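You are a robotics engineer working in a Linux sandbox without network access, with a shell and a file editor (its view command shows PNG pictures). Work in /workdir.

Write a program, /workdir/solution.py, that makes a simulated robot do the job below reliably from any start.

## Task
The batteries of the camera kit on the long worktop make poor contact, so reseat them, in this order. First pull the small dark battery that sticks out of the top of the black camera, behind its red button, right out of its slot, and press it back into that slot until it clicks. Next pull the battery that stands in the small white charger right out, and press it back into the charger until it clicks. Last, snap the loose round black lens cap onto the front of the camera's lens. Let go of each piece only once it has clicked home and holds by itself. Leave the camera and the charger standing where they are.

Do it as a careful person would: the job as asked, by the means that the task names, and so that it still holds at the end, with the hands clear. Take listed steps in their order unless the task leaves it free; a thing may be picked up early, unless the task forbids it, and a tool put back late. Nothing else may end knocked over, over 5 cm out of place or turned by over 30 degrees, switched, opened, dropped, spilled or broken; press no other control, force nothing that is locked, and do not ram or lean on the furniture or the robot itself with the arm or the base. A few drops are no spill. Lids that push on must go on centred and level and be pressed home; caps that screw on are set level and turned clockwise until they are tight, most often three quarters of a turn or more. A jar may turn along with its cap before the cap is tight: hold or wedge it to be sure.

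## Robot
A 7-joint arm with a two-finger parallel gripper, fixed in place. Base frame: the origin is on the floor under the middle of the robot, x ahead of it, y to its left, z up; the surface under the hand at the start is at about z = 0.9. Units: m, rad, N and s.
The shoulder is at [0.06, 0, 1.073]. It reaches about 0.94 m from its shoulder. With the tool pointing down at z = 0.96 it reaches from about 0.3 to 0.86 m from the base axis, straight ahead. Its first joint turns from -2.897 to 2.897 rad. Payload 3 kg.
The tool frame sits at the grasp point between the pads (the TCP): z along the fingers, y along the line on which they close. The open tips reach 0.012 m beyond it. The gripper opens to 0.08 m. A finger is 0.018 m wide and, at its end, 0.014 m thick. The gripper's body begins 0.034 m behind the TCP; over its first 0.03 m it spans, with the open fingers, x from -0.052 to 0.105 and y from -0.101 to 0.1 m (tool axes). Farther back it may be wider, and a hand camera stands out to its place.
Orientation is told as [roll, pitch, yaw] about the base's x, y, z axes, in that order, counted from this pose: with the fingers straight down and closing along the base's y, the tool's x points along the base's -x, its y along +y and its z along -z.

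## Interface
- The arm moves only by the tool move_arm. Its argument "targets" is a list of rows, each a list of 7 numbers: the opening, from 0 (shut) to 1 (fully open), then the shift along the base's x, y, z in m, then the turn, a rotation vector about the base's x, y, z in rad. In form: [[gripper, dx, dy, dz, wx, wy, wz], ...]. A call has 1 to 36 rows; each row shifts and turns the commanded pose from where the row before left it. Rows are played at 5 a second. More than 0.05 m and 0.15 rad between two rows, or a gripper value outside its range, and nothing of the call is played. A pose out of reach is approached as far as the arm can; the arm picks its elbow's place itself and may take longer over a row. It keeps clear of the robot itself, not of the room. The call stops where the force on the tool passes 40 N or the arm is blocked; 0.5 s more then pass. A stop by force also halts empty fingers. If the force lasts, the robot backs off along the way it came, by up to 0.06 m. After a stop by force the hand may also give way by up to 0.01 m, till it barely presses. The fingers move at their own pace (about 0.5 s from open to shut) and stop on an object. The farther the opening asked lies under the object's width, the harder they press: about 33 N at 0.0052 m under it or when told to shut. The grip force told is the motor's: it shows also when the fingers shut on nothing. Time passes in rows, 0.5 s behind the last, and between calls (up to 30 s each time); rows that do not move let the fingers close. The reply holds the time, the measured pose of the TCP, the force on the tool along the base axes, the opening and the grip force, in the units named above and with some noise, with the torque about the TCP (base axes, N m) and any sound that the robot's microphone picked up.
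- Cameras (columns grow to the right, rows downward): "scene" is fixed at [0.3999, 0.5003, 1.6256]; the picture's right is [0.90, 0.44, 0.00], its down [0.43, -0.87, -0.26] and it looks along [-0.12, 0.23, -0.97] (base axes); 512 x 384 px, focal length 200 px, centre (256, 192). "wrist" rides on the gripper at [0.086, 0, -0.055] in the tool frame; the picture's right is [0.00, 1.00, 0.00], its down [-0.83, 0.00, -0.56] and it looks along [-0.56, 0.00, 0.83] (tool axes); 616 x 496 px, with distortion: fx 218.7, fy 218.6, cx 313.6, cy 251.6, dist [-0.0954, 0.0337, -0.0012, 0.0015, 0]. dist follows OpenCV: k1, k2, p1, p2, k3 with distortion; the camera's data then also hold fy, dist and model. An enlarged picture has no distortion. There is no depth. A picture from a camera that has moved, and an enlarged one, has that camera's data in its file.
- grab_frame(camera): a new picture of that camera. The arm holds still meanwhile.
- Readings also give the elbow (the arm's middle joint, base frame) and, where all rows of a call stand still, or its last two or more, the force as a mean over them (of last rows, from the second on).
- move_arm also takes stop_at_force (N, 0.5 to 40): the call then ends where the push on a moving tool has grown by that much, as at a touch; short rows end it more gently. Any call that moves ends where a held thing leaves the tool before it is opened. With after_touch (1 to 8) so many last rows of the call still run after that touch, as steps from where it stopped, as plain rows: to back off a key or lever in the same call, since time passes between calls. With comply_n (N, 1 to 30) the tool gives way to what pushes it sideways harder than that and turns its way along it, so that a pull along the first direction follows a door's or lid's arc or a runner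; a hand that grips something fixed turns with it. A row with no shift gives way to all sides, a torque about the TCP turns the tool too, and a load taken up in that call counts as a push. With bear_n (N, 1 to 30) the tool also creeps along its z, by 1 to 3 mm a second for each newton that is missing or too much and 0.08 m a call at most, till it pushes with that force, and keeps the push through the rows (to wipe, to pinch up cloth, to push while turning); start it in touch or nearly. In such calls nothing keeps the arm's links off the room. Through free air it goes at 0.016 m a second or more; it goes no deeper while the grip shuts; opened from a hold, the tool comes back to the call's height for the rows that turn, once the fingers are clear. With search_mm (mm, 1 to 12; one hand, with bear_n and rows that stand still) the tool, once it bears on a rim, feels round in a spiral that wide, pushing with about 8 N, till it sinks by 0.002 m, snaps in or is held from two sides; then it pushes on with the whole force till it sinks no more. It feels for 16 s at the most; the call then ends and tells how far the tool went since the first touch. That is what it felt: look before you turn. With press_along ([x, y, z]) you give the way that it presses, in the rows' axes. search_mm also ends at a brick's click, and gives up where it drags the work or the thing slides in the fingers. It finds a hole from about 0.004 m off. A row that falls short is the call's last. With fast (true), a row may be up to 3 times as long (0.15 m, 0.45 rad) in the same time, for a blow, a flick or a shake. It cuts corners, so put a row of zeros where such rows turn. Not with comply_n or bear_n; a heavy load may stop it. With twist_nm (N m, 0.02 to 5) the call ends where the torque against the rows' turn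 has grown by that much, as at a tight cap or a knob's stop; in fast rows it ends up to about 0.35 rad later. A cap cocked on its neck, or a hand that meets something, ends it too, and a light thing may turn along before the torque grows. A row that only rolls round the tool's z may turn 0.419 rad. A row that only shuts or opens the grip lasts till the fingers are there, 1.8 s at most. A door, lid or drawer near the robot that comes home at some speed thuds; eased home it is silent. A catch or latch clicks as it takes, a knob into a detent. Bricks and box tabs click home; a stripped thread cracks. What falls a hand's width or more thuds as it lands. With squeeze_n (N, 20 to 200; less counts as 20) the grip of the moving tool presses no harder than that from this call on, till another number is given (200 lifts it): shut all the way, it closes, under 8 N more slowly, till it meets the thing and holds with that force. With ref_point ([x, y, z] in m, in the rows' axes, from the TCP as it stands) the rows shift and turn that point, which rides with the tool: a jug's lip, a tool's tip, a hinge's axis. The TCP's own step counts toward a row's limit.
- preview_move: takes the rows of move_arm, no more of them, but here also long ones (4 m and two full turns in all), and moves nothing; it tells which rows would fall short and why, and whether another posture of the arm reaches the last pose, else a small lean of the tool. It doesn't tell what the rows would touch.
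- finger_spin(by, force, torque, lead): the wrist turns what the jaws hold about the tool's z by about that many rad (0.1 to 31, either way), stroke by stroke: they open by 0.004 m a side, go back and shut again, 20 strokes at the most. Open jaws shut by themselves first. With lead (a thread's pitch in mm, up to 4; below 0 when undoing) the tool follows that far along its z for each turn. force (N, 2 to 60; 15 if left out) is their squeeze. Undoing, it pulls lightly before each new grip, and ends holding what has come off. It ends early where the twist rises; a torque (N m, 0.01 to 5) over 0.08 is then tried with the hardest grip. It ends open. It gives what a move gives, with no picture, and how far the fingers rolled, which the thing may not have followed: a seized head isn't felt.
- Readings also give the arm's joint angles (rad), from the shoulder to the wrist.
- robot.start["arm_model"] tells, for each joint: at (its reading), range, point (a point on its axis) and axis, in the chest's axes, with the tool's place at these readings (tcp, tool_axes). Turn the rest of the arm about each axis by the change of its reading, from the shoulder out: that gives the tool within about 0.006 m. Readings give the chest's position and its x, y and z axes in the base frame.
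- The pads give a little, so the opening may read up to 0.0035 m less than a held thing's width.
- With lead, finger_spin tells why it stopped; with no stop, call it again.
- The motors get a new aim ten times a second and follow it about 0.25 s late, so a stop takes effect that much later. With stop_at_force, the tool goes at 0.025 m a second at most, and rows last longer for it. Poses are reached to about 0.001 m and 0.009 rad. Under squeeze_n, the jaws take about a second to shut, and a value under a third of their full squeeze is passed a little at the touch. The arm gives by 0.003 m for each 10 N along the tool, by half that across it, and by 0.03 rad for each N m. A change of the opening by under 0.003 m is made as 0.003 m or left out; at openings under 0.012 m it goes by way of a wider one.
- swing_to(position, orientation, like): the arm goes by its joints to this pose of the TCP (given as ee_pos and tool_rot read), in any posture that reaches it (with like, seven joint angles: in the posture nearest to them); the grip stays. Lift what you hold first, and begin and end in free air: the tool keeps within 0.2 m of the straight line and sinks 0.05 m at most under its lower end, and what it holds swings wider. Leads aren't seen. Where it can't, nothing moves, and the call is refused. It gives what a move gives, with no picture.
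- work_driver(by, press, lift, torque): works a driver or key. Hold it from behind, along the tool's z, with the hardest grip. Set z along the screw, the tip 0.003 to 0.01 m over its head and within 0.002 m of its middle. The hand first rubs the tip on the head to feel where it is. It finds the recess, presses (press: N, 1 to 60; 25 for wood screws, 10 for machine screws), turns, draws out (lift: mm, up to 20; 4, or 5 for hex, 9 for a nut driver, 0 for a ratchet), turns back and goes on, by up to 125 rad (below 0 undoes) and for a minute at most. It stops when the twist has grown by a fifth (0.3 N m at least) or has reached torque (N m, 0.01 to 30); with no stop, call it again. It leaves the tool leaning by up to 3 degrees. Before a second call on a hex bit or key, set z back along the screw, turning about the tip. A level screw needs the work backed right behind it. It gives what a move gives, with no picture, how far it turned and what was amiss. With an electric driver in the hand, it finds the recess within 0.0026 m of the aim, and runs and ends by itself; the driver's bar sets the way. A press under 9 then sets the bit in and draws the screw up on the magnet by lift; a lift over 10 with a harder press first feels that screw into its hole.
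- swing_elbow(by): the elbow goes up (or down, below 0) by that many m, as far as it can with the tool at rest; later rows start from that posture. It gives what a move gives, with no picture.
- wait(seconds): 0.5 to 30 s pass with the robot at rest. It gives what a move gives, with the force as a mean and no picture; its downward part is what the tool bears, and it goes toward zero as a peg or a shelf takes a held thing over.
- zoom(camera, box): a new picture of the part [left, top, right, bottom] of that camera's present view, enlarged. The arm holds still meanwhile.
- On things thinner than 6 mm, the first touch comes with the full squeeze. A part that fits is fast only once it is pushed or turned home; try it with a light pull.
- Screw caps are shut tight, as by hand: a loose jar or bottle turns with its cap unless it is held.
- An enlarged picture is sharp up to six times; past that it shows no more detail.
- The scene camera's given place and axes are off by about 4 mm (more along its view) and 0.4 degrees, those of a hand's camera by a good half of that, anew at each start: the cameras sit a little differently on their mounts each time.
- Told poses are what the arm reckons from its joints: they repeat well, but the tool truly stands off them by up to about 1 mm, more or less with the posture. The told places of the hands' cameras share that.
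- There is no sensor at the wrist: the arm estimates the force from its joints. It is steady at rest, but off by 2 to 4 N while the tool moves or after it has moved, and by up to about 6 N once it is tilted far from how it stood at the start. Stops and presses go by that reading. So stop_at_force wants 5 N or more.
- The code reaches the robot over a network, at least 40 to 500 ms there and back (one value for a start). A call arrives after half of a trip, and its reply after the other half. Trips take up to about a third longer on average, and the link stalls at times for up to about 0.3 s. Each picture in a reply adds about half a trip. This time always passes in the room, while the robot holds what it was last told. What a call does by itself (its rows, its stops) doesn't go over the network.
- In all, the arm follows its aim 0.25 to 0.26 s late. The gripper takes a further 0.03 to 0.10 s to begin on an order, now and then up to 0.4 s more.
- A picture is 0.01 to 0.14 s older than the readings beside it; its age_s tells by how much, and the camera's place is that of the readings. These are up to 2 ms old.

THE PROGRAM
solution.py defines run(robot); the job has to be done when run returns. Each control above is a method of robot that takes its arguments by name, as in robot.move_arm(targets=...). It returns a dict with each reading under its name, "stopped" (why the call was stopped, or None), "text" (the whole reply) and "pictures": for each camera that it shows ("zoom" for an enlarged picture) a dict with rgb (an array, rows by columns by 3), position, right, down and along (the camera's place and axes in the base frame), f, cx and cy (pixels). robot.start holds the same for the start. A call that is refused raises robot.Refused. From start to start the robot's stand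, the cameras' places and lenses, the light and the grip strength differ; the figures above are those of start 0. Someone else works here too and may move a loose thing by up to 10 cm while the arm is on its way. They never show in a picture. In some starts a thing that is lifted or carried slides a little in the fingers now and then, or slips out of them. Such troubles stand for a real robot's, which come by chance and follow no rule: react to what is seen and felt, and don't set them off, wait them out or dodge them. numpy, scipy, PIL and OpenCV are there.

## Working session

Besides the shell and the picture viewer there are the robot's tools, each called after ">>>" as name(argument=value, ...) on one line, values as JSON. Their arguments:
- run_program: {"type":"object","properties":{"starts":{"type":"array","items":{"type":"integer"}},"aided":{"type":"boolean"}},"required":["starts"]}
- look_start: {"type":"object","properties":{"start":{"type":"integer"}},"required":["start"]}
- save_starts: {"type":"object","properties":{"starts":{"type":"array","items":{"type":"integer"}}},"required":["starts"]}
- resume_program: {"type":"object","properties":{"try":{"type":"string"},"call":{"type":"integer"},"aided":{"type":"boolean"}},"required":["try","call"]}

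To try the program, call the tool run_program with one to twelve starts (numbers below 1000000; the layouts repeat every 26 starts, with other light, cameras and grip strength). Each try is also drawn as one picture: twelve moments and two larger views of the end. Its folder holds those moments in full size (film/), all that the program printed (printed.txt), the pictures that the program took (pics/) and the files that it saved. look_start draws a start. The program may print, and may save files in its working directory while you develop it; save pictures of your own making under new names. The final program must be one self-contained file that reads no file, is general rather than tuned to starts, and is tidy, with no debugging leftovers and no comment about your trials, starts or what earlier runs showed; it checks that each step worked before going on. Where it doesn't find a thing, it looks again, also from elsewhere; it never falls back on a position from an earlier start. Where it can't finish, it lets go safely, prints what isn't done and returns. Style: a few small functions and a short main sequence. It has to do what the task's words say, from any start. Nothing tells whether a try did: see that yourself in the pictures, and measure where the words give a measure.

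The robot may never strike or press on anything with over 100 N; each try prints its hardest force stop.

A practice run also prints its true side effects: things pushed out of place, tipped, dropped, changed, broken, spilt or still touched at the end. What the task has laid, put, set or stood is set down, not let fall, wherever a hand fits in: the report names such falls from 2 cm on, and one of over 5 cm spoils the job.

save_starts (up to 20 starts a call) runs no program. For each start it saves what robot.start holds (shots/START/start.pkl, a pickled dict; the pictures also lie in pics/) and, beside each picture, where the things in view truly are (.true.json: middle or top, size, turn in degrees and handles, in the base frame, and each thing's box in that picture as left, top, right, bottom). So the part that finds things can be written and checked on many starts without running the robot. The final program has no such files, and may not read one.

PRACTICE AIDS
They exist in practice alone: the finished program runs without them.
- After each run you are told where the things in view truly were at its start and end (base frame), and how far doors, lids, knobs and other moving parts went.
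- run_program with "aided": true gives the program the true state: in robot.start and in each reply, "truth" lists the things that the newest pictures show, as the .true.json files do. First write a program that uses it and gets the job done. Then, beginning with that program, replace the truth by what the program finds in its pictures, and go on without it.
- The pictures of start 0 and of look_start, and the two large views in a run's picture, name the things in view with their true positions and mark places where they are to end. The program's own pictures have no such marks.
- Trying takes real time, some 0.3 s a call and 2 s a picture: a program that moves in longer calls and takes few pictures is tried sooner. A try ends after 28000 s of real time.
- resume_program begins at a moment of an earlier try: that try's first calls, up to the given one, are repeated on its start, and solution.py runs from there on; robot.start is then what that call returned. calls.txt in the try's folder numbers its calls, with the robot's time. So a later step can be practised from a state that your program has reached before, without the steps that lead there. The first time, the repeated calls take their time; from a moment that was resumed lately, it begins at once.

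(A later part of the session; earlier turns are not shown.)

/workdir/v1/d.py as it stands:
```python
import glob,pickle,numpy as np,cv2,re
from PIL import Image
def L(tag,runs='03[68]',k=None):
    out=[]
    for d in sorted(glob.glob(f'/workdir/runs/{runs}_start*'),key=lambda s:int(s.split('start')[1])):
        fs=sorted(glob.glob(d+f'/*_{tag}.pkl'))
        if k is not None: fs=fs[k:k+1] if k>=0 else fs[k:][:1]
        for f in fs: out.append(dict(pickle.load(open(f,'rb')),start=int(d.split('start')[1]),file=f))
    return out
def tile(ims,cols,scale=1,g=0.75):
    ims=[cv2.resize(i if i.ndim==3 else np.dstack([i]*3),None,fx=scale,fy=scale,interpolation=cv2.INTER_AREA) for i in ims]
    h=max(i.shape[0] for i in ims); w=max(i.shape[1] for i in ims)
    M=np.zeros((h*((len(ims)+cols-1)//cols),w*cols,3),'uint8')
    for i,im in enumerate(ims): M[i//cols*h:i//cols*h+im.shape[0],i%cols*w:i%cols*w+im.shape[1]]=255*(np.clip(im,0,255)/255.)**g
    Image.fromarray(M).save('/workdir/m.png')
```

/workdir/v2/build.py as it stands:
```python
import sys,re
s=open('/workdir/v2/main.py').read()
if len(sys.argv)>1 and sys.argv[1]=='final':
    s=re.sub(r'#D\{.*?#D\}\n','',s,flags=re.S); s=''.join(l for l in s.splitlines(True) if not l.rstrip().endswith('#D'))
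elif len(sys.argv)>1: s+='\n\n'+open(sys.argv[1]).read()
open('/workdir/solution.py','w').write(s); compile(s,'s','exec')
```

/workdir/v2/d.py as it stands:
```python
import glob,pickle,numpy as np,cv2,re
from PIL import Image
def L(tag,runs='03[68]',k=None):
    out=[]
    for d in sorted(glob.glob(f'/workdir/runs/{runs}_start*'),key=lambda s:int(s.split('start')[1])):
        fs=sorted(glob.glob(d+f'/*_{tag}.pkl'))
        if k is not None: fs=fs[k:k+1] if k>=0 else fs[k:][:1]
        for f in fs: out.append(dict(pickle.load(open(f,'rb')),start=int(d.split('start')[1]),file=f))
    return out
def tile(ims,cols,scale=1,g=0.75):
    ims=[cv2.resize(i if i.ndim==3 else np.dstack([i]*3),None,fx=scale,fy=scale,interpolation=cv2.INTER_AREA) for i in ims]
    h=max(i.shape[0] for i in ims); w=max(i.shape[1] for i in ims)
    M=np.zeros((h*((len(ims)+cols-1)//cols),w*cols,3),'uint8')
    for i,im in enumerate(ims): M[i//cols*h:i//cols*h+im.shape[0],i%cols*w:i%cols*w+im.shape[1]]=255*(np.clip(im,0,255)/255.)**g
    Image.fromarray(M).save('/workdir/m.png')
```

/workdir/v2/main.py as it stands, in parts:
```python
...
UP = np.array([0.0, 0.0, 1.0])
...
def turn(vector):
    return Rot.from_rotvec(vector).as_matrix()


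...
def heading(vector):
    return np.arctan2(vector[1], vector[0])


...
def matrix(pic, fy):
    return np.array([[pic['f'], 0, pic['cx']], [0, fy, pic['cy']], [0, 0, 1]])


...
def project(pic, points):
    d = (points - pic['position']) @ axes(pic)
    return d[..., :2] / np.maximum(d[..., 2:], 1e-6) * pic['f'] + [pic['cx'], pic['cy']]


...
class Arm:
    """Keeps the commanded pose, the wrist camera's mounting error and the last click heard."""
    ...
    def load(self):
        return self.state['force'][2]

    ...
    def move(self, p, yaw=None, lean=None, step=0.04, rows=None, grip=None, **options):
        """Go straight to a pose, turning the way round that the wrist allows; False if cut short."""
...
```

```bash
cd /workdir && cat > /tmp/a.py <<'E'
import pickle,numpy as np,glob
for s in range(36):
    try: d=pickle.load(open(f'shots/{s}/start.pkl','rb'))
    except Exception as e: print(s,e); continue
    print(s,np.round(d['ee_pos'],2),np.round(d['joint angles'],2),np.round(d['elbow'],2),np.round(d['pictures']['scene']['position'],2))
print(d['arm_model']); print(d.keys())
E
python /tmp/a.py
```

```text
0 [0.25 0.4  1.25] [ 1.08 -0.37  0.04  2.    0.01  1.5   1.12] [ 0.04 -0.03  1.4 ] [0.4  0.5  1.63]
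1 [ 0.35 -0.34  1.18] [ 0.04 -0.53 -0.73  2.15 -0.35  1.41 -0.56] [-0.04 -0.06  1.38] [ 0.22 -0.65  1.47]
2 [0.09 0.41 1.2 ] [ 1.17 -0.5   0.27  2.23  0.13  1.4   1.38] [ 0.01 -0.07  1.39] [ 0.4  -0.5   1.63]
3 [0.29 0.43 1.22] [ 1.05 -0.23  0.03  1.94  0.01  1.43  1.07] [0.06 0.01 1.4 ] [ 0.22 -0.65  1.63]
4 [-0.13  0.47  1.21] [ 1.3  -0.22  0.58  1.92  0.12  1.41  1.85] [0.02 0.01 1.4 ] [0.4  0.5  1.63]
5 [ 0.29 -0.25  1.18] [-0.46 -0.74 -0.28  2.44 -0.19  1.42 -0.64] [-0.09  0.05  1.36] [ 0.05 -0.65  1.47]
6 [0.05 0.38 1.22] [ 1.13 -0.6   0.34  2.22  0.19  1.5   1.4 ] [-0.01 -0.09  1.38] [ 0.4  -0.65  1.63]
7 [0.04 0.5  1.19] [ 0.75 -0.26  0.78  1.96  0.19  1.38  1.47] [0.   0.02 1.39] [ 0.22 -0.5   1.63]
8 [0.19 0.49 1.26] [ 1.28 -0.16  0.02  1.76  0.    1.54  1.3 ] [0.07 0.03 1.4 ] [ 0.4  -0.65  1.63]
9 [ 0.37 -0.04  1.24] [-0.01 -0.75 -0.06  2.3  -0.04  1.59 -0.06] [-0.1  -0.    1.36] [ 0.05 -0.65  1.63]
10 [0.42 0.25 1.18] [ 0.56 -0.4   0.03  2.19  0.01  1.35  0.59] [ 0.02 -0.02  1.4 ] [0.22 0.5  1.63]
11 [0.06 0.46 1.19] [ 1.13 -0.35  0.39  2.09  0.13  1.37  1.46] [ 0.02 -0.02  1.4 ] [0.4  0.5  1.63]
12 [0.24 0.44 1.18] [ 1.16 -0.26  0.03  2.08  0.01  1.33  1.18] [ 0.06 -0.    1.4 ] [0.4  0.5  1.63]
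13 [ 0.19 -0.47  1.27] [-1.25 -0.2  -0.04  1.78 -0.01  1.56 -1.29] [ 0.06 -0.02  1.4 ] [ 0.4  -0.65  1.63]
14 [0.   0.4  1.21] [ 1.19 -0.53  0.41  2.2   0.2   1.45  1.52] [-0.01 -0.08  1.38] [ 0.22 -0.5   1.63]
15 [-0.03  0.46  1.2 ] [ 1.28 -0.34  0.43  2.07  0.14  1.38  1.65] [ 0.02 -0.02  1.4 ] [ 0.4  -0.65  1.63]
16 [ 0.4  -0.27  1.28] [-0.44 -0.37 -0.18  1.92 -0.06  1.59 -0.61] [0.02 0.   1.4 ] [ 0.22 -0.5   1.47]
17 [0.22 0.34 1.27] [ 1.01 -0.54  0.08  2.09  0.04  1.58  1.08] [ 0.01 -0.07  1.39] [0.05 0.5  1.63]
18 [-0.07  0.48  1.18] [ 1.18 -0.25  0.59  2.    0.14  1.35  1.72] [0.01 0.01 1.4 ] [0.4  0.5  1.63]
19 [-0.08  0.43  1.2 ] [ 1.35 -0.38  0.45  2.08  0.16  1.41  1.75] [ 0.02 -0.04  1.39] [ 0.4  -0.5   1.63]
20 [-0.15  0.46  1.2 ] [ 1.75 -0.18  0.22  1.94  0.04  1.38  1.96] [0.04 0.02 1.4 ] [0.22 0.5  1.63]
21 [-0.04  0.37  1.22] [ 1.29 -0.6   0.4   2.21  0.22  1.49  1.61] [-0.   -0.1   1.38] [ 0.4  -0.5   1.63]
22 [0.12 0.49 1.23] [ 1.24 -0.22  0.18  1.89  0.04  1.46  1.42] [0.05 0.02 1.4 ] [ 0.22 -0.65  1.63]
23 [0.28 0.42 1.24] [ 1.04 -0.26  0.03  1.92  0.01  1.49  1.08] [ 0.06 -0.    1.4 ] [ 0.22 -0.5   1.63]
24 [0.18 0.45 1.19] [ 1.28 -0.3   0.03  2.1   0.01  1.35  1.3 ] [ 0.05 -0.02  1.4 ] [ 0.22 -0.65  1.63]
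25 [0.39 0.37 1.27] [ 0.82 -0.19  0.02  1.76  0.    1.57  0.83] [0.07 0.02 1.4 ] [ 0.22 -0.5   1.47]
26 [0.27 0.49 1.19] [ 1.14 -0.1   0.02  1.87  0.    1.37  1.16] [0.08 0.05 1.39] [ 0.4  -0.5   1.63]
27 [ 0.44 -0.08  1.18] [-0.12 -0.56 -0.06  2.33 -0.03  1.37 -0.17] [-0.04  0.01  1.38] [ 0.05 -0.65  1.63]
28 [0.29 0.27 1.21] [ 0.75 -0.65  0.07  2.33  0.04  1.46  0.8 ] [-0.04 -0.08  1.37] [0.05 0.5  1.63]
29 [0.06 0.44 1.21] [ 1.11 -0.41  0.37  2.12  0.15  1.41  1.44] [ 0.01 -0.04  1.39] [ 0.4  -0.5   1.63]
30 [0.37 0.28 1.23] [ 0.68 -0.44  0.06  2.13  0.03  1.46  0.73] [ 0.01 -0.04  1.39] [ 0.05 -0.65  1.63]
31 [ 0.33 -0.34  1.28] [-0.4  -0.41 -0.39  1.92 -0.15  1.6  -0.77] [-0.   -0.01  1.39] [ 0.05 -0.65  1.47]
32 [0.36 0.18 1.2 ] [ 0.44 -0.65  0.08  2.34  0.05  1.46  0.5 ] [-0.06 -0.05  1.37] [ 0.05 -0.5   1.47]
33 [-0.16  0.38  1.28] [ 0.81 -0.69  0.85  1.87  0.51  1.74  1.63] [-0.1  -0.07  1.35] [ 0.4  -0.5   1.63]
34 [0.05 0.41 1.23] [ 1.12 -0.52  0.37  2.14  0.18  1.49  1.43] [-0.01 -0.07  1.39] [ 0.4  -0.5   1.63]
35 [ 0.51 -0.06  1.23] [-0.06 -0.34 -0.06  2.02 -0.02  1.45 -0.11] [ 0.03 -0.    1.4 ] [ 0.05 -0.5   1.47]
{'at': [-0.05725, -0.33702, -0.06074, 2.02301, -0.0199, 1.45456, -0.1131], 'range': [[-2.86234, 2.86234], [-1.72788, 1.72788], [-2.86234, 2.86234], [0.10472, 3.03687], [-2.86234, 2.86234], [-0.57596, 3.12414], [-3.64774, 2.07694]], 'point': [[0.06, 0.0, 0.0], [0.06, 0.0, 0.0], [-0.0443, 0.006, 0.2982], [0.033, -0.0035, 0.3255], [0.4213, -0.0489, 0.363], [0.4213, -0.0489, 0.363], [0.5088, -0.0588, 0.2561]], 'axis': [[0.0, 0.0, 1.0], [0.0573, 0.9984, 0.0], [-0.3302, 0.019, 0.9437], [0.1143, 0.9932, 0.0201], [0.9871, -0.1113, -0.1155], [0.1121, 0.9937, 0.0003], [0.0006, 0.0002, -1.0]], 'slides': [False, False, False, False, False, False, False], 'tcp':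 [0.5088, -0.0587, 0.1561], 'tool_axes': [[-1.0, -0.0009, -0.0006], [-0.0009, 1.0, 0.0002], [0.0006, 0.0002, -1.0]]}
dict_keys(['stopped', 'text', 'clock', 'ee_pos', 'tool_rot', 'force', 'moment', 'opening', 'grasp_force', 'joint angles', 'elbow', 'chest position', 'chest axes', 'pictures', 'arm_model'])
```

```bash
cd /workdir/v2 && cat > t5.py <<'E'
def run(robot):
    arm = Arm(robot)
    print(robot.start['text'])
    spot=np.array([0.261, 0.669, 0.975])
    arm.move(spot + turn(UP * heading(spot)) @ [-0.09, 0, 0.19], heading(spot), 0)
    print(arm.state['text'])
    print(robot.preview_move(targets=[np.r_[1,spot + turn(UP * heading(spot)) @ [-0.09, 0, 0.19]-arm.p,0,0,0].tolist()])['text'])
E
python build.py t5.py
```

```text
(no output)
```

>>> resume_program(try="052_start33", call=5)

```text
start 33: the program ran to its end; ended at 10 s after 3 calls; force stops 0; side effects: none; picture: runs/054_start33/film.png
truly, at the start (base frame, m): camera middle [0.31, 0.676, 0.948], turned 0.0 degrees; battery charger middle [0.1, 0.726, 0.921], turned 0.0 degrees; lens focus ring middle [0.312, 0.632, 0.937], turned to 0.0 degrees (shut 0.0, open 90.0)
truly, at the end (base frame, m): camera middle [0.31, 0.676, 0.948], turned 0.0 degrees; battery charger middle [0.1, 0.726, 0.921], turned 0.0 degrees; lens focus ring middle [0.312, 0.632, 0.937], turned to 0.0 degrees (shut 0.0, open 90.0)
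truly, parts that move: lens focus ring turns from 0 (shut) to 90 (open) degrees: 0 at the start, 0 to 0 on the way, 0 at the end
taken
clock: 9.4
ee_pos: [-0.0865, 0.417, 1.2588]
tool_rot: [-0.001, 0.002, 1.829]
force: [-0.4, 1.0, -2.7]
moment: [-0.31, -0.04, 0.08]
opening: 0.08
grasp_force: 0.1
joint angles: [-0.108, -1.405, 0.745, 1.833, 1.091, 2.286, -0.885]
elbow: [-0.2341, 0.088, 1.185]
out of reach, approached as far as the arm can: row 3 (row 3: the arm would meet the robot's body; short by 0.026 m and 0.052 rad)
joints allow a turn about the tool's z of: [0.0, 0.0]
chest position: [-0.0002, 0.0001, 1.0729]
chest axes: [[1.0, -0.0001, 0.0], [0.0001, 1.0, 0.0], [0.0, 0.0, 1.0]]
would fall short: row 1 (row 1: the arm would meet the robot's body; short by 0.368 m and 0.0 rad; another posture of the arm reaches the last pose)
```

View /workdir/runs/052_start33/film.png

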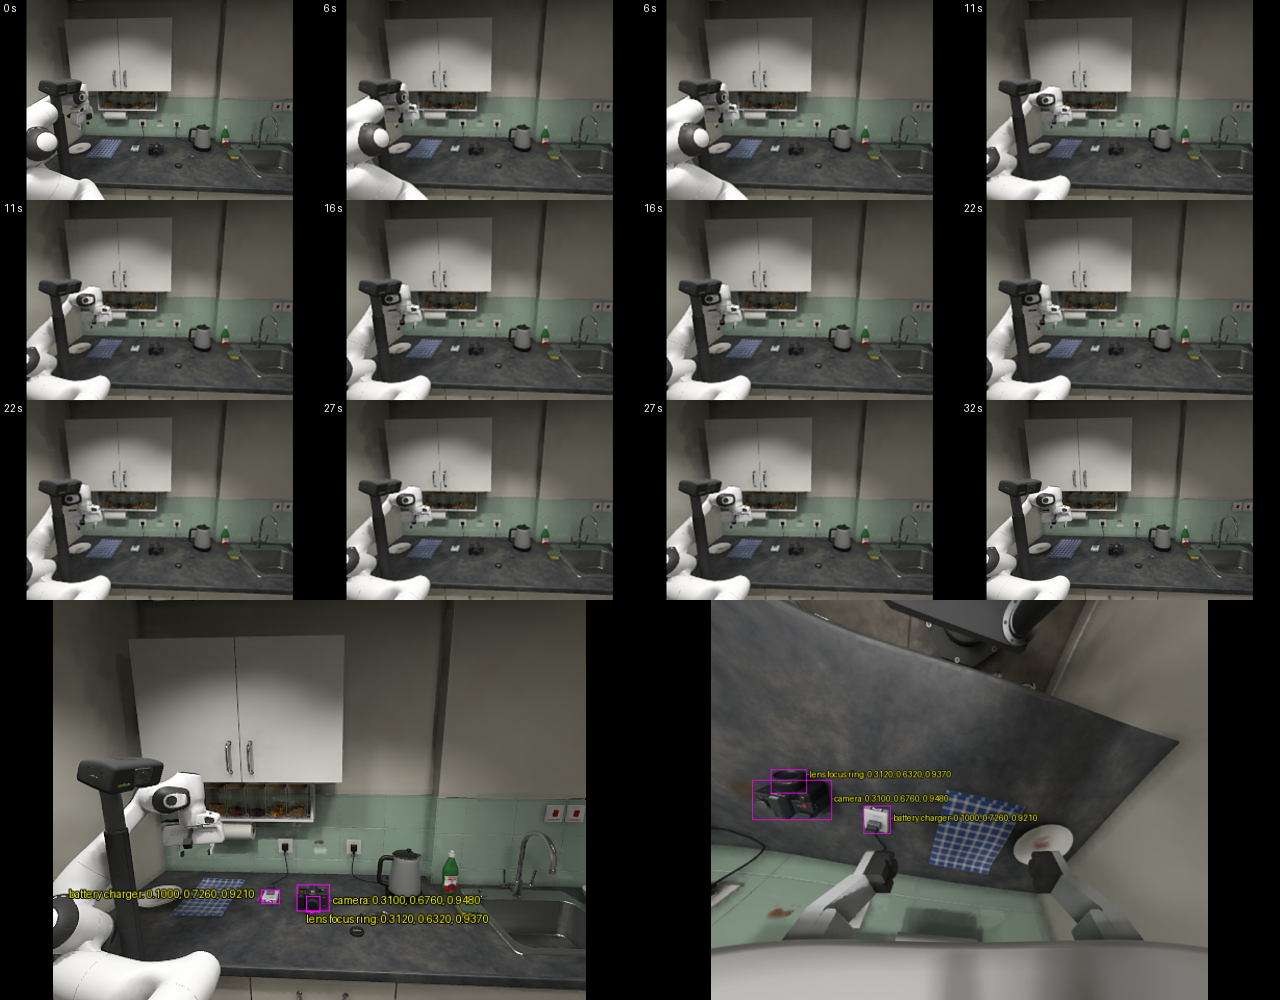

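```bash
cd /workdir && cat > /tmp/a.py <<'E'
import sys; sys.path.insert(0,'/workdir/v2')
from d import *
ims=[]
for s in (33,4,20,18,19,21,6,0,1,13,35,32):
    im=np.array(Image.open(f'/workdir/shots/{s}/pics/000_scene.png').convert('RGB')); cv2.putText(im,str(s),(5,25),0,0.9,(255,255,0),2); ims.append(im)
tile(ims,4,0.9,g=0.7)
E
python /tmp/a.py
```

```text
(no output)
```

View /workdir/m.png

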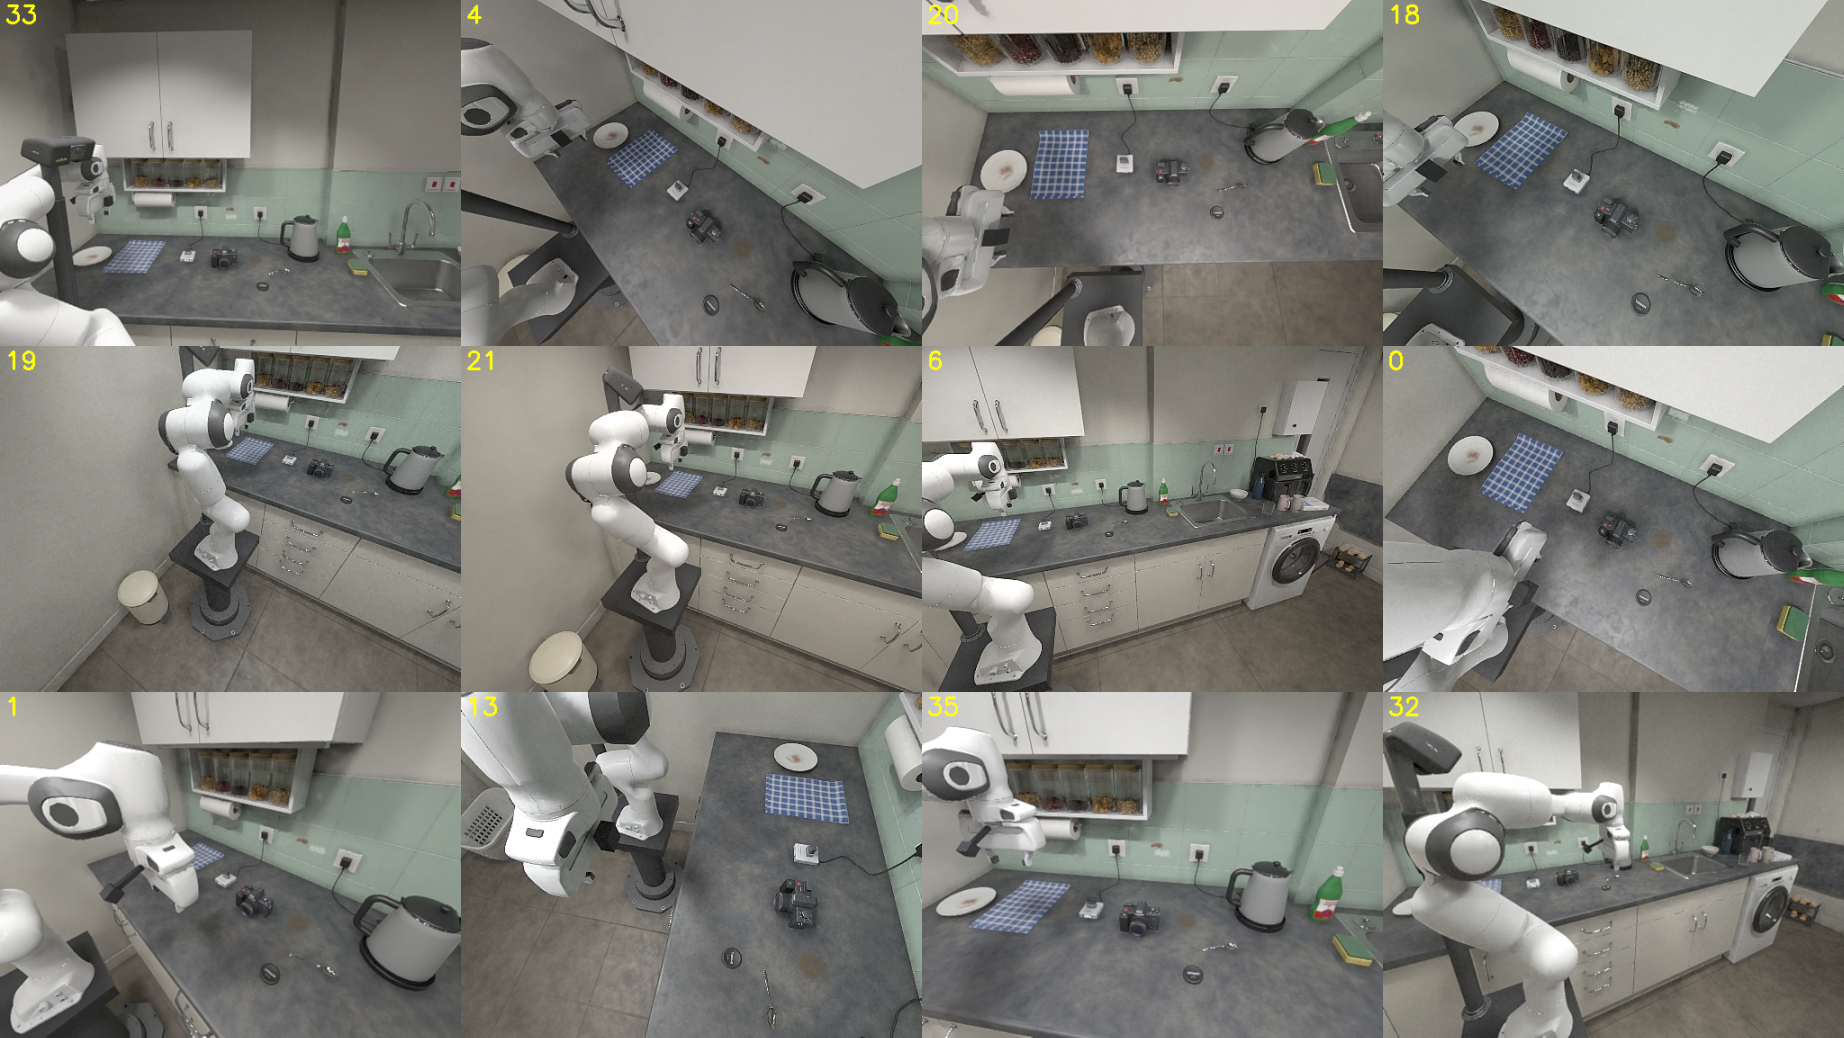

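```bash
cd /workdir/v2 && cat > t5.py <<'E'
def run(robot):
    arm = Arm(robot)
    print(arm.p, arm.state['joint angles'])
    def rot(yaw): return [0,0,float(yaw)]
    for p,like in (([0.22,0.5,1.2],True),([0.22,0.5,1.2],False),([0.1,0.45,1.25],True),([0.4,0.2,1.25],True)):
        az=heading(np.array(p)-[0.06,0,0])
        try:
            kw=dict(like=[az,-0.2,0,1.9,0,1.4,0]) if like else {}
            r=robot.swing_to(position=p,orientation=rot(az),**kw)
            print(p,like,r['text']); break
        except robot.Refused as e: print(p,like,'refused',e)
E
python build.py t5.py
```

```text
(no output)
```

>>> run_program(starts=[33])

```text
start 33: the program ran to its end; ended at 1 s after 5 calls; force stops 0; side effects: none; picture: runs/055_start33/film.png
truly, at the start (base frame, m): camera middle [0.31, 0.676, 0.948], turned 0.0 degrees; battery charger middle [0.1, 0.726, 0.921], turned 0.0 degrees; lens focus ring middle [0.312, 0.632, 0.937], turned to 0.0 degrees (shut 0.0, open 90.0)
truly, at the end (base frame, m): camera middle [0.31, 0.676, 0.948], turned 0.0 degrees; battery charger middle [0.1, 0.726, 0.921], turned 0.0 degrees; lens focus ring middle [0.312, 0.632, 0.937], turned to 0.0 degrees (shut 0.0, open 90.0)
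truly, parts that move: lens focus ring turns from 0 (shut) to 90 (open) degrees: 0 at the start, 0 to 0 on the way, 0 at the end
[-0.1616  0.3774  1.2811] [0.812, -0.693, 0.852, 1.873, 0.51, 1.745, 1.628]
[0.22, 0.5, 1.2] True refused it found no way there; nothing moved
[0.22, 0.5, 1.2] False refused it found no way there; nothing moved
[0.1, 0.45, 1.25] True refused it found no way there; nothing moved
[0.4, 0.2, 1.25] True refused it found no way there; nothing moved
```

```bash
cd /workdir && cat > /tmp/a.py <<'E'
import sys; sys.path.insert(0,'/workdir/v2')
from d import *
import main as M
ims=[]
def fk(st,q):
    m=st['arm_model']; pts=[np.array(p) for p in m['point']]+[np.array(m['tcp'])]; return [p+st['chest position'] for p in pts]
for s,c in ((33,'scene'),(33,'wrist'),(32,'scene'),(21,'scene'),(4,'scene'),(4,'wrist')):
    st=pickle.load(open(f'/workdir/shots/{s}/start.pkl','rb')); pic={k:np.array(v) if isinstance(v,list) else v for k,v in st['pictures'][c].items()}
    im=pic['rgb'].copy()
    if c=='wrist': im=cv2.undistort(im,M.matrix(pic,pic['fy']),np.array(pic['dist']),None,M.matrix(pic,pic['f']))
    im=cv2.resize(im,None,fx=1.2,fy=1.2)
    for xy,col in (((-0.14,0.12),(255,0,0)),((-0.10,0.12),(0,255,0))):
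      for z in np.arange(0.7,1.75,0.1):
        u=M.project(pic,np.array([*xy,z]))*1.2
        if np.abs(u).max()<2000: cv2.circle(im,tuple(int(v) for v in u),2,col,-1)
    ims.append(im)
    if s==33 and c=='scene': print(np.round(fk(st,0),3))
tile(ims,3,0.85,g=0.7)
E
python /tmp/a.py
```

```text
[[ 0.06   0.     1.073]
 [ 0.06   0.     1.073]
 [-0.079 -0.146  1.316]
 [-0.095 -0.073  1.351]
 [-0.157  0.29   1.488]
 [-0.157  0.29   1.488]
 [-0.162  0.377  1.381]
 [-0.162  0.377  1.281]]
```

View /workdir/m.png

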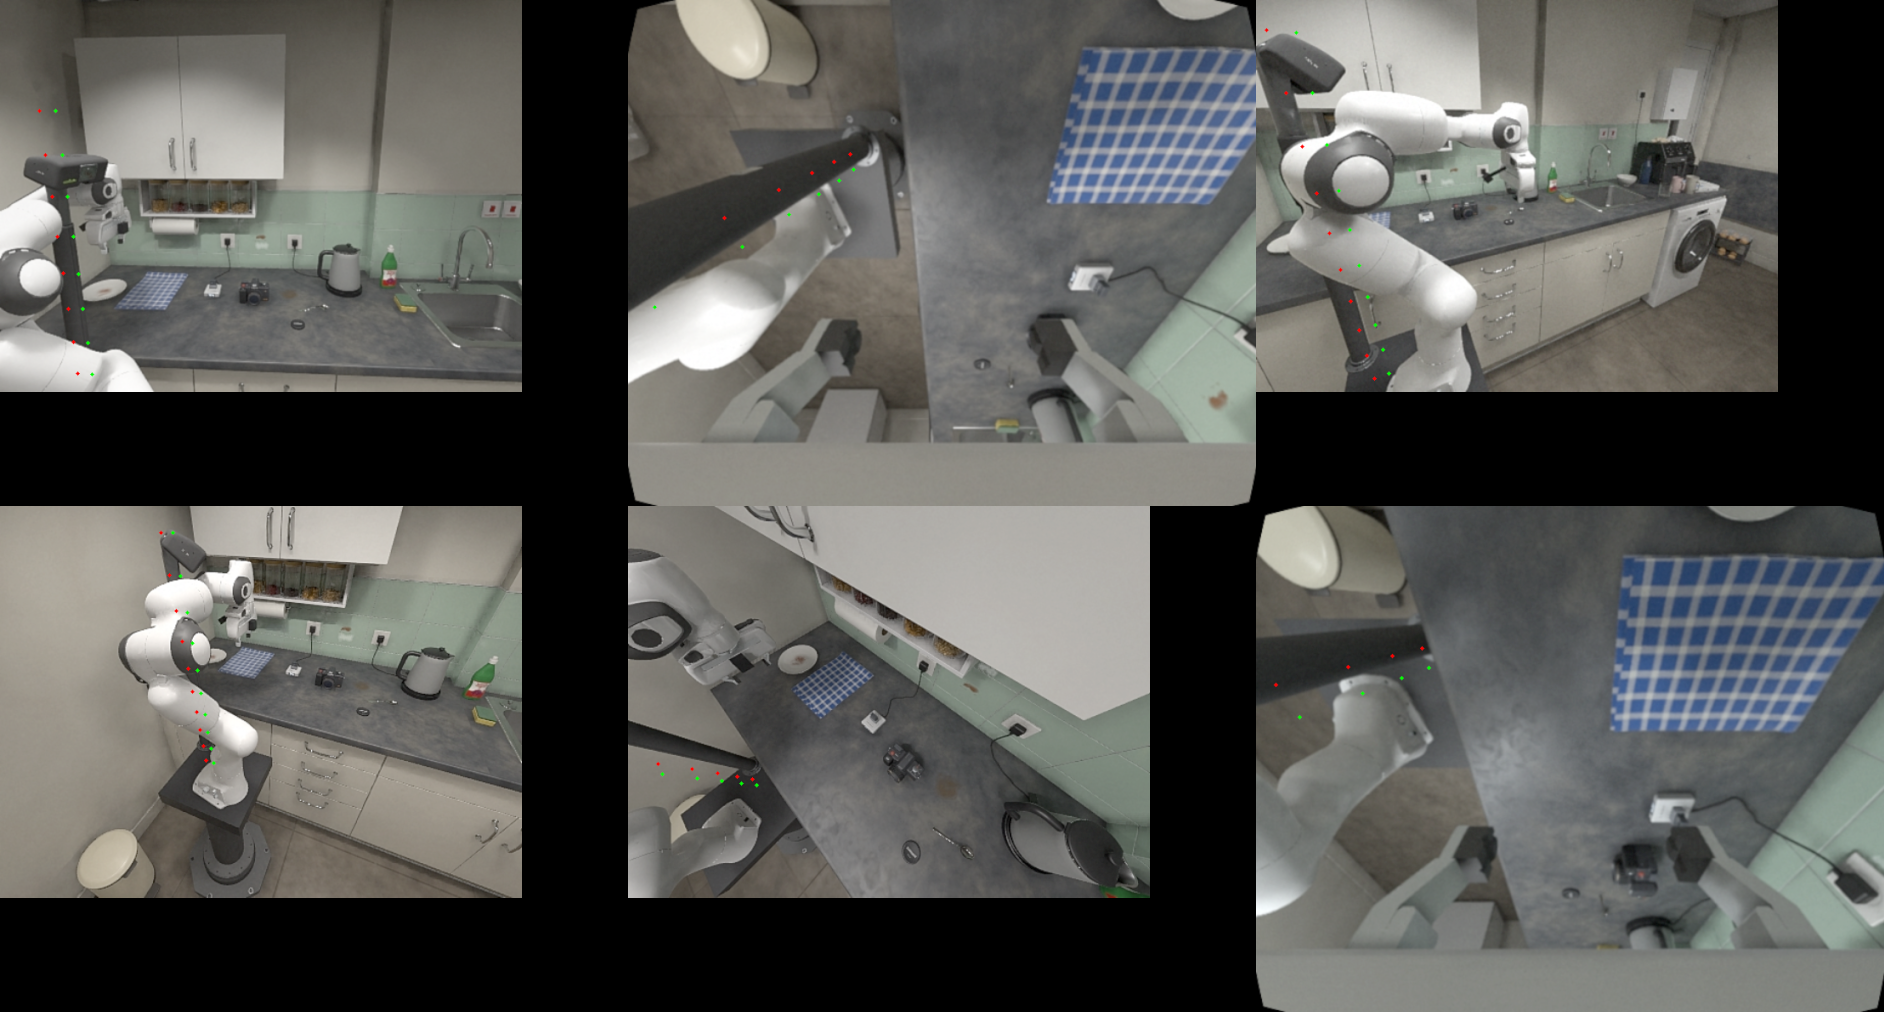

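>>> save_starts(starts=[1000,1001,1002,1003,1004,1005,1006,1007,1008,1009,1010,1011,1012,1013,1014,1015,1016,1017,1018,1019])

```text
shots/1000: start.pkl, pics/000_scene.true.json, pics/000_wrist.true.json
shots/1001: start.pkl, pics/000_scene.true.json, pics/000_wrist.true.json
shots/1002: start.pkl, pics/000_scene.true.json, pics/000_wrist.true.json
shots/1003: start.pkl, pics/000_scene.true.json, pics/000_wrist.true.json
shots/1004: start.pkl, pics/000_scene.true.json, pics/000_wrist.true.json
shots/1005: start.pkl, pics/000_scene.true.json, pics/000_wrist.true.json
shots/1006: start.pkl, pics/000_scene.true.json, pics/000_wrist.true.json
shots/1007: start.pkl, pics/000_scene.true.json, pics/000_wrist.true.json
shots/1008: start.pkl, pics/000_scene.true.json, pics/000_wrist.true.json
shots/1009: start.pkl, pics/000_scene.true.json, pics/000_wrist.true.json
shots/1010: start.pkl, pics/000_scene.true.json, pics/000_wrist.true.json
shots/1011: start.pkl, pics/000_scene.true.json, pics/000_wrist.true.json
shots/1012: start.pkl, pics/000_scene.true.json, pics/000_wrist.true.json
shots/1013: start.pkl, pics/000_scene.true.json, pics/000_wrist.true.json
shots/1014: start.pkl, pics/000_scene.true.json, pics/000_wrist.true.json
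shots/1015: start.pkl, pics/000_scene.true.json, pics/000_wrist.true.json
shots/1016: start.pkl, pics/000_scene.true.json, pics/000_wrist.true.json
shots/1017: start.pkl, pics/000_scene.true.json, pics/000_wrist.true.json
shots/1018: start.pkl, pics/000_scene.true.json, pics/000_wrist.true.json
shots/1019: start.pkl, pics/000_scene.true.json, pics/000_wrist.true.json
```

>>> save_starts(starts=[1020,1021,1022,1023,1024,1025,1026,1027,1028,1029,1030,1031,1032,1033,1034,1035,1036,1037,1038,1039])

```text
shots/1020: start.pkl, pics/000_scene.true.json, pics/000_wrist.true.json
shots/1021: start.pkl, pics/000_scene.true.json, pics/000_wrist.true.json
shots/1022: start.pkl, pics/000_scene.true.json, pics/000_wrist.true.json
shots/1023: start.pkl, pics/000_scene.true.json, pics/000_wrist.true.json
shots/1024: start.pkl, pics/000_scene.true.json, pics/000_wrist.true.json
shots/1025: start.pkl, pics/000_scene.true.json, pics/000_wrist.true.json
shots/1026: start.pkl, pics/000_scene.true.json, pics/000_wrist.true.json
shots/1027: start.pkl, pics/000_scene.true.json, pics/000_wrist.true.json
shots/1028: start.pkl, pics/000_scene.true.json, pics/000_wrist.true.json
shots/1029: start.pkl, pics/000_scene.true.json, pics/000_wrist.true.json
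shots/1030: start.pkl, pics/000_scene.true.json, pics/000_wrist.true.json
shots/1031: start.pkl, pics/000_scene.true.json, pics/000_wrist.true.json
shots/1032: start.pkl, pics/000_scene.true.json, pics/000_wrist.true.json
shots/1033: start.pkl, pics/000_scene.true.json, pics/000_wrist.true.json
shots/1034: start.pkl, pics/000_scene.true.json, pics/000_wrist.true.json
shots/1035: start.pkl, pics/000_scene.true.json, pics/000_wrist.true.json
shots/1036: start.pkl, pics/000_scene.true.json, pics/000_wrist.true.json
shots/1037: start.pkl, pics/000_scene.true.json, pics/000_wrist.true.json
shots/1038: start.pkl, pics/000_scene.true.json, pics/000_wrist.true.json
shots/1039: start.pkl, pics/000_scene.true.json, pics/000_wrist.true.json
```

>>> save_starts(starts=[1040,1041,1042,1043,1044,1045,1046,1047,1048,1049,1050,1051,1052,1053,1054,1055,1056,1057,1058,1059])

```text
shots/1040: start.pkl, pics/000_scene.true.json, pics/000_wrist.true.json
shots/1041: start.pkl, pics/000_scene.true.json, pics/000_wrist.true.json
shots/1042: start.pkl, pics/000_scene.true.json, pics/000_wrist.true.json
shots/1043: start.pkl, pics/000_scene.true.json, pics/000_wrist.true.json
shots/1044: start.pkl, pics/000_scene.true.json, pics/000_wrist.true.json
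shots/1045: start.pkl, pics/000_scene.true.json, pics/000_wrist.true.json
shots/1046: start.pkl, pics/000_scene.true.json, pics/000_wrist.true.json
shots/1047: start.pkl, pics/000_scene.true.json, pics/000_wrist.true.json
shots/1048: start.pkl, pics/000_scene.true.json, pics/000_wrist.true.json
shots/1049: start.pkl, pics/000_scene.true.json, pics/000_wrist.true.json
shots/1050: start.pkl, pics/000_scene.true.json, pics/000_wrist.true.json
shots/1051: start.pkl, pics/000_scene.true.json, pics/000_wrist.true.json
shots/1052: start.pkl, pics/000_scene.true.json, pics/000_wrist.true.json
shots/1053: start.pkl, pics/000_scene.true.json, pics/000_wrist.true.json
shots/1054: start.pkl, pics/000_scene.true.json, pics/000_wrist.true.json
shots/1055: start.pkl, pics/000_scene.true.json, pics/000_wrist.true.json
shots/1056: start.pkl, pics/000_scene.true.json, pics/000_wrist.true.json
shots/1057: start.pkl, pics/000_scene.true.json, pics/000_wrist.true.json
shots/1058: start.pkl, pics/000_scene.true.json, pics/000_wrist.true.json
shots/1059: start.pkl, pics/000_scene.true.json, pics/000_wrist.true.json
```

>>> save_starts(starts=[1060,1061,1062,1063,1064,1065,1066,1067,1068,1069,1070,1071,1072,1073,1074,1075,1076,1077,1078,1079])

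```text
shots/1060: start.pkl, pics/000_scene.true.json, pics/000_wrist.true.json
shots/1061: start.pkl, pics/000_scene.true.json, pics/000_wrist.true.json
shots/1062: start.pkl, pics/000_scene.true.json, pics/000_wrist.true.json
shots/1063: start.pkl, pics/000_scene.true.json, pics/000_wrist.true.json
shots/1064: start.pkl, pics/000_scene.true.json, pics/000_wrist.true.json
shots/1065: start.pkl, pics/000_scene.true.json, pics/000_wrist.true.json
shots/1066: start.pkl, pics/000_scene.true.json, pics/000_wrist.true.json
shots/1067: start.pkl, pics/000_scene.true.json, pics/000_wrist.true.json
shots/1068: start.pkl, pics/000_scene.true.json, pics/000_wrist.true.json
shots/1069: start.pkl, pics/000_scene.true.json, pics/000_wrist.true.json
shots/1070: start.pkl, pics/000_scene.true.json, pics/000_wrist.true.json
shots/1071: start.pkl, pics/000_scene.true.json, pics/000_wrist.true.json
shots/1072: start.pkl, pics/000_scene.true.json, pics/000_wrist.true.json
shots/1073: start.pkl, pics/000_scene.true.json, pics/000_wrist.true.json
shots/1074: start.pkl, pics/000_scene.true.json, pics/000_wrist.true.json
shots/1075: start.pkl, pics/000_scene.true.json, pics/000_wrist.true.json
shots/1076: start.pkl, pics/000_scene.true.json, pics/000_wrist.true.json
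shots/1077: start.pkl, pics/000_scene.true.json, pics/000_wrist.true.json
shots/1078: start.pkl, pics/000_scene.true.json, pics/000_wrist.true.json
shots/1079: start.pkl, pics/000_scene.true.json, pics/000_wrist.true.json
```

```bash
cd /workdir && cat > /tmp/a.py <<'E'
import pickle,numpy as np,glob,json,sys
sys.path.insert(0,'/workdir/v2')
import main as M
rows=[]
lay={}
for f in sorted(glob.glob('shots/*/start.pkl'),key=lambda f:int(f.split('/')[1])):
    s=int(f.split('/')[1]); d=pickle.load(open(f,'rb'))
    t={x['name']:x for x in json.load(open(f'shots/{s}/pics/000_scene.true.json'))} if 0 else json.load(open(f'shots/{s}/pics/000_scene.true.json'))
    t=t if isinstance(t,list) else t.get('things',t)
    t={x['name']:x for x in t}
    c=t.get('camera'); 
    P=np.array(d['arm_model']['point'])+d['chest position']; e,w=P[3],P[4]
    m=np.array([-0.15,0.15]); u=(w-e)[:2]; v=m-e[:2]; side=(u[0]*v[1]-u[1]*v[0])/np.linalg.norm(u)
    rows.append((round(side,3),s,np.round(d['ee_pos'],2).tolist(),np.round(d['joint angles'],2).tolist()))
    key=None if c is None else (tuple(np.round(c['centre'][:2],3)),c['yaw'],tuple(sorted(t)))
    lay.setdefault(key,[]).append(s)
for r in sorted(rows)[:14]: print(r)
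for k,v in lay.items(): print(k,len(v),v[:8])
E
python /tmp/a.py
```

```text
(np.float64(-0.161), 1053, [0.16, -0.41, 1.24], [-1.28, -0.42, -0.04, 2.08, -0.02, 1.48, -1.32])
(np.float64(-0.161), 1075, [0.16, -0.41, 1.22], [-1.29, -0.42, -0.03, 2.11, -0.02, 1.45, -1.31])
(np.float64(-0.158), 13, [0.19, -0.47, 1.27], [-1.25, -0.2, -0.04, 1.78, -0.01, 1.56, -1.29])
(np.float64(-0.154), 1001, [0.18, -0.42, 1.23], [-1.24, -0.38, -0.05, 2.06, -0.02, 1.45, -1.28])
(np.float64(-0.147), 1004, [0.23, -0.49, 1.25], [-1.19, -0.13, -0.04, 1.77, -0.0, 1.5, -1.24])
(np.float64(-0.118), 1015, [0.18, -0.33, 1.26], [-1.09, -0.64, -0.08, 2.2, -0.05, 1.58, -1.16])
(np.float64(0.005), 31, [0.33, -0.34, 1.28], [-0.4, -0.41, -0.39, 1.92, -0.15, 1.6, -0.77])
(np.float64(0.01), 1007, [-0.17, 0.37, 1.28], [0.81, -0.7, 0.86, 1.87, 0.52, 1.75, 1.64])
(np.float64(0.016), 1013, [-0.16, 0.38, 1.28], [0.77, -0.72, 0.86, 1.87, 0.53, 1.76, 1.6])
(np.float64(0.016), 1024, [-0.15, 0.38, 1.28], [0.74, -0.73, 0.86, 1.87, 0.55, 1.77, 1.57])
(np.float64(0.017), 33, [-0.16, 0.38, 1.28], [0.81, -0.69, 0.85, 1.87, 0.51, 1.74, 1.63])
(np.float64(0.02), 16, [0.4, -0.27, 1.28], [-0.44, -0.37, -0.18, 1.92, -0.06, 1.59, -0.61])
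(np.float64(0.027), 1019, [0.33, -0.32, 1.26], [-0.34, -0.46, -0.4, 2.01, -0.18, 1.56, -0.7])
(np.float64(0.04), 5, [0.29, -0.25, 1.18], [-0.46, -0.74, -0.28, 2.44, -0.19, 1.42, -0.64])
((np.float64(0.36), np.float64(0.626)), 0.0, ('battery charger', 'camera', 'camera battery', 'camera power button', 'lens focus ring', 'mode dial', 'shutter button', 'spare battery')) 3 [0, 1040, 1074]
((np.float64(0.676), np.float64(-0.36)), -90.0, ('battery charger', 'camera', 'camera battery', 'lens cap', 'lens focus ring', 'mode dial')) 1 [1]
((np.float64(0.31), np.float64(0.726)), 0.0, ('battery charger', 'camera', 'lens focus ring', 'shutter button')) 3 [2, 1031, 1072]
((np.float64(0.31), np.float64(0.676)), 0.0, ('battery charger', 'camera', 'camera battery', 'camera power button', 'lens cap', 'lens focus ring', 'mode dial', 'shutter button')) 3 [3, 23, 1037]
((np.float64(0.36), np.float64(0.626)), 0.0, ('battery charger', 'camera', 'jar of kidney beans', 'kitchen roll', 'lens focus ring', 'side plate', 'spare battery', 'tea towel')) 1 [4]
((np.float64(0.676), np.float64(-0.36)), -90.0, ('battery charger', 'camera', 'lens focus ring')) 10 [5, 9, 13, 31, 1001, 1015, 1019, 1049]
((np.float64(0.31), np.float64(0.726)), 0.0, ('battery charger', 'camera', 'lens focus ring')) 15 [6, 14, 17, 19, 28, 32, 1002, 1007]
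((np.float64(0.31), np.float64(0.676)), 0.0, ('battery charger', 'camera', 'camera battery', 'lens focus ring', 'shutter button', 'spare battery', 'tea towel')) 1 [7]
((np.float64(0.36), np.float64(0.626)), 0.0, ('battery charger', 'camera', 'camera battery', 'jar of chickpeas', 'lens focus ring', 'lid', 'mode dial', 'shutter button', 'spare battery')) 1 [8]
((np.float64(0.31), np.float64(0.726)), 0.0, ('battery charger', 'camera', 'lens cap', 'lens focus ring')) 3 [10, 1005, 1016]
((np.float64(0.31), np.float64(0.676)), 0.0, ('battery charger', 'camera', 'camera battery', 'lens focus ring', 'mode dial', 'shutter button', 'spare battery')) 2 [11, 22]
((np.float64(0.36), np.float64(0.626)), 0.0, ('battery charger', 'camera', 'camera battery', 'camera power button', 'lens cap', 'lens focus ring', 'mode dial', 'shutter button', 'spare battery')) 2 [12, 1044]
((np.float64(0.31), np.float64(0.676)), 0.0, ('battery charger', 'camera', 'lens focus ring', 'spare battery', 'tea towel')) 7 [15, 18, 20, 1043, 1047, 1064, 1065]
((np.float64(0.676), np.float64(-0.36)), -90.0, ('battery charger', 'camera', 'camera battery', 'lens focus ring', 'mode dial')) 1 [16]
((np.float64(0.31), np.float64(0.676)), 0.0, ('battery charger', 'camera', 'lens focus ring')) 7 [21, 33, 1013, 1036, 1038, 1039, 1061]
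((np.float64(0.31), np.float64(0.676)), 0.0, ('battery charger', 'camera', 'camera battery', 'camera power button', 'lens cap', 'lens focus ring', 'mode dial', 'shutter button', 'spare battery')) 5 [24, 1003, 1055, 1058, 1073]
((np.float64(0.31), np.float64(0.676)), 0.0, ('battery charger', 'camera', 'camera power button', 'lens cap', 'lens focus ring', 'mode dial', 'shutter button')) 2 [25, 1069]
((np.float64(0.36), np.float64(0.626)), 0.0, ('battery charger', 'camera', 'camera battery', 'camera power button', 'jar of chickpeas', 'lens cap', 'lens focus ring', 'mode dial', 'shutter button', 'spare battery', 'top drawer')) 1 [26]
((np.float64(0.676), np.float64(-0.36)), -90.0, ('battery charger', 'camera', 'camera battery', 'lens focus ring', 'shutter button', 'spare battery')) 3 [27, 35, 1071]
((np.float64(0.31), np.float64(0.676)), 0.0, ('battery charger', 'camera', 'camera battery', 'lens focus ring', 'shutter button', 'spare battery')) 1 [29]
((np.float64(0.36), np.float64(0.626)), 0.0, ('battery charger', 'camera', 'camera power button', 'lens cap', 'lens focus ring', 'mode dial', 'shutter button')) 2 [30, 1000]
((np.float64(0.36), np.float64(0.626)), 0.0, ('battery charger', 'camera', 'camera battery', 'lens focus ring', 'spare battery')) 1 [34]
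((np.float64(0.676), np.float64(-0.36)), -90.0, ('battery charger', 'camera', 'lens cap', 'lens focus ring')) 1 [1004]
((np.float64(0.31), np.float64(0.676)), 0.0, ('battery charger', 'camera', 'camera battery', 'camera power button', 'jar of chickpeas', 'lens focus ring', 'mode dial', 'shutter button', 'spare battery')) 1 [1006]
((np.float64(0.31), np.float64(0.676)), 0.0, ('battery charger', 'camera', 'lens cap', 'lens focus ring')) 1 [1008]
((np.float64(0.31), np.float64(0.676)), 0.0, ('battery charger', 'camera', 'camera battery', 'lens focus ring', 'spare battery', 'tea towel')) 1 [1009]
((np.float64(0.31), np.float64(0.676)), 0.0, ('battery charger', 'camera', 'lens focus ring', 'spare battery')) 2 [1010, 1063]
((np.float64(0.31), np.float64(0.676)), 0.0, ('battery charger', 'camera', 'camera battery', 'camera power button', 'lens focus ring', 'mode dial', 'shutter button', 'spare battery')) 1 [1011]
((np.float64(0.31), np.float64(0.676)), 0.0, ('battery charger', 'camera', 'kitchen roll', 'lens focus ring', 'spare battery', 'tea towel')) 1 [1012]
((np.float64(0.36), np.float64(0.626)), 0.0, ('battery charger', 'camera', 'lens focus ring', 'spare battery', 'tea towel')) 1 [1014]
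((np.float64(0.31), np.float64(0.676)), 0.0, ('battery charger', 'camera', 'lens focus ring', 'shutter button', 'spare battery')) 1 [1017]
((np.float64(0.36), np.float64(0.626)), 0.0, ('battery charger', 'camera', 'lens focus ring', 'spare battery')) 1 [1018]
((np.float64(0.31), np.float64(0.676)), 0.0, ('battery charger', 'camera', 'lens cap', 'lens focus ring', 'mode dial', 'shutter button', 'teaspoon')) 1 [1021]
((np.float64(0.36), np.float64(0.626)), 0.0, ('battery charger', 'camera', 'camera battery', 'camera power button', 'lens cap', 'lens focus ring', 'mode dial', 'shutter button')) 3 [1022, 1066, 1070]
((np.float64(0.676), np.float64(-0.36)), -90.0, ('battery charger', 'camera', 'lens focus ring', 'spare battery')) 1 [1023]
((np.float64(0.31), np.float64(0.676)), 0.0, ('battery charger', 'camera', 'camera power button', 'lens focus ring', 'shutter button')) 1 [1025]
((np.float64(0.36), np.float64(0.626)), 0.0, ('battery charger', 'battery charger cord', 'camera', 'camera battery', 'camera power button', 'jar of chickpeas', 'jar of corn flakes', 'lens cap', 'lens focus ring', 'mode dial', 'shutter button', 'spare battery', 'top drawer')) 1 [1026]
((np.float64(0.676), np.float64(-0.36)), -90.0, ('battery charger', 'camera', 'camera battery', 'lens focus ring')) 1 [1027]
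((np.float64(0.31), np.float64(0.676)), 0.0, ('battery charger', 'camera', 'lens cap', 'lens focus ring', 'shutter button')) 2 [1029, 1077]
((np.float64(0.676), np.float64(-0.36)), -90.0, ('battery charger', 'camera', 'kitchen roll', 'lens focus ring', 'side plate', 'tea towel')) 1 [1030]
((np.float64(0.31), np.float64(0.676)), 0.0, ('battery charger', 'camera', 'camera battery', 'lens focus ring', 'spare battery')) 1 [1032]
((np.float64(0.31), np.float64(0.726)), 0.0, ('battery charger', 'camera', 'camera battery', 'camera power button', 'lens focus ring', 'mode dial', 'shutter button')) 1 [1033]
((np.float64(0.31), np.float64(0.676)), 0.0, ('battery charger', 'camera', 'kitchen roll', 'lens focus ring', 'mode dial', 'shutter button', 'spare battery', 'tea towel')) 1 [1034]
((np.float64(0.31), np.float64(0.676)), 0.0, ('battery charger', 'camera', 'camera battery', 'camera power button', 'lens focus ring', 'mode dial', 'shutter button')) 2 [1035, 1060]
((np.float64(0.676), np.float64(-0.36)), -90.0, ('battery charger', 'camera', 'camera battery', 'lens focus ring', 'mode dial', 'shutter button', 'spare battery')) 1 [1041]
((np.float64(0.676), np.float64(-0.36)), -90.0, ('battery charger', 'camera', 'camera battery', 'camera power button', 'jar of coffee beans', 'jar of kidney beans', 'kitchen roll', 'lens focus ring', 'shutter button', 'spare battery', 'tea towel')) 2 [1045, 1056]
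((np.float64(0.31), np.float64(0.726)), 0.0, ('battery charger', 'camera', 'camera battery', 'camera power button', 'lens focus ring', 'mode dial', 'shutter button', 'spare battery')) 1 [1046]
((np.float64(0.36), np.float64(0.626)), 0.0, ('battery charger', 'camera', 'camera battery', 'jar of chickpeas', 'jar of corn flakes', 'kitchen roll', 'lens focus ring', 'lid', 'mode dial', 'spare battery')) 1 [1048]
((np.float64(0.31), np.float64(0.726)), 0.0, ('battery charger', 'camera', 'camera power button', 'lens cap', 'lens focus ring', 'mode dial', 'shutter button')) 2 [1050, 1076]
((np.float64(0.31), np.float64(0.676)), 0.0, ('battery charger', 'camera', 'camera power button', 'lens cap', 'lens focus ring', 'shutter button')) 1 [1051]
((np.float64(0.36), np.float64(0.626)), 0.0, ('battery charger', 'camera', 'jar of cereal rings', 'jar of kidney beans', 'kitchen roll', 'lens focus ring', 'tea towel')) 1 [1052]
((np.float64(0.31), np.float64(0.726)), 0.0, ('battery charger', 'camera', 'camera battery', 'lens focus ring', 'shutter button', 'spare battery')) 1 [1059]
((np.float64(0.31), np.float64(0.676)), 0.0, ('battery charger', 'camera', 'camera battery', 'jar of coffee beans', 'jar of corn flakes', 'kitchen roll', 'lens focus ring', 'lid', 'spare battery')) 1 [1062]
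((np.float64(0.676), np.float64(-0.36)), -90.0, ('battery charger', 'camera', 'lens focus ring', 'tea towel')) 2 [1067, 1079]
((np.float64(0.36), np.float64(0.626)), 0.0, ('battery charger', 'camera', 'kitchen roll', 'lens focus ring', 'side plate', 'spare battery', 'tea towel')) 1 [1078]
```

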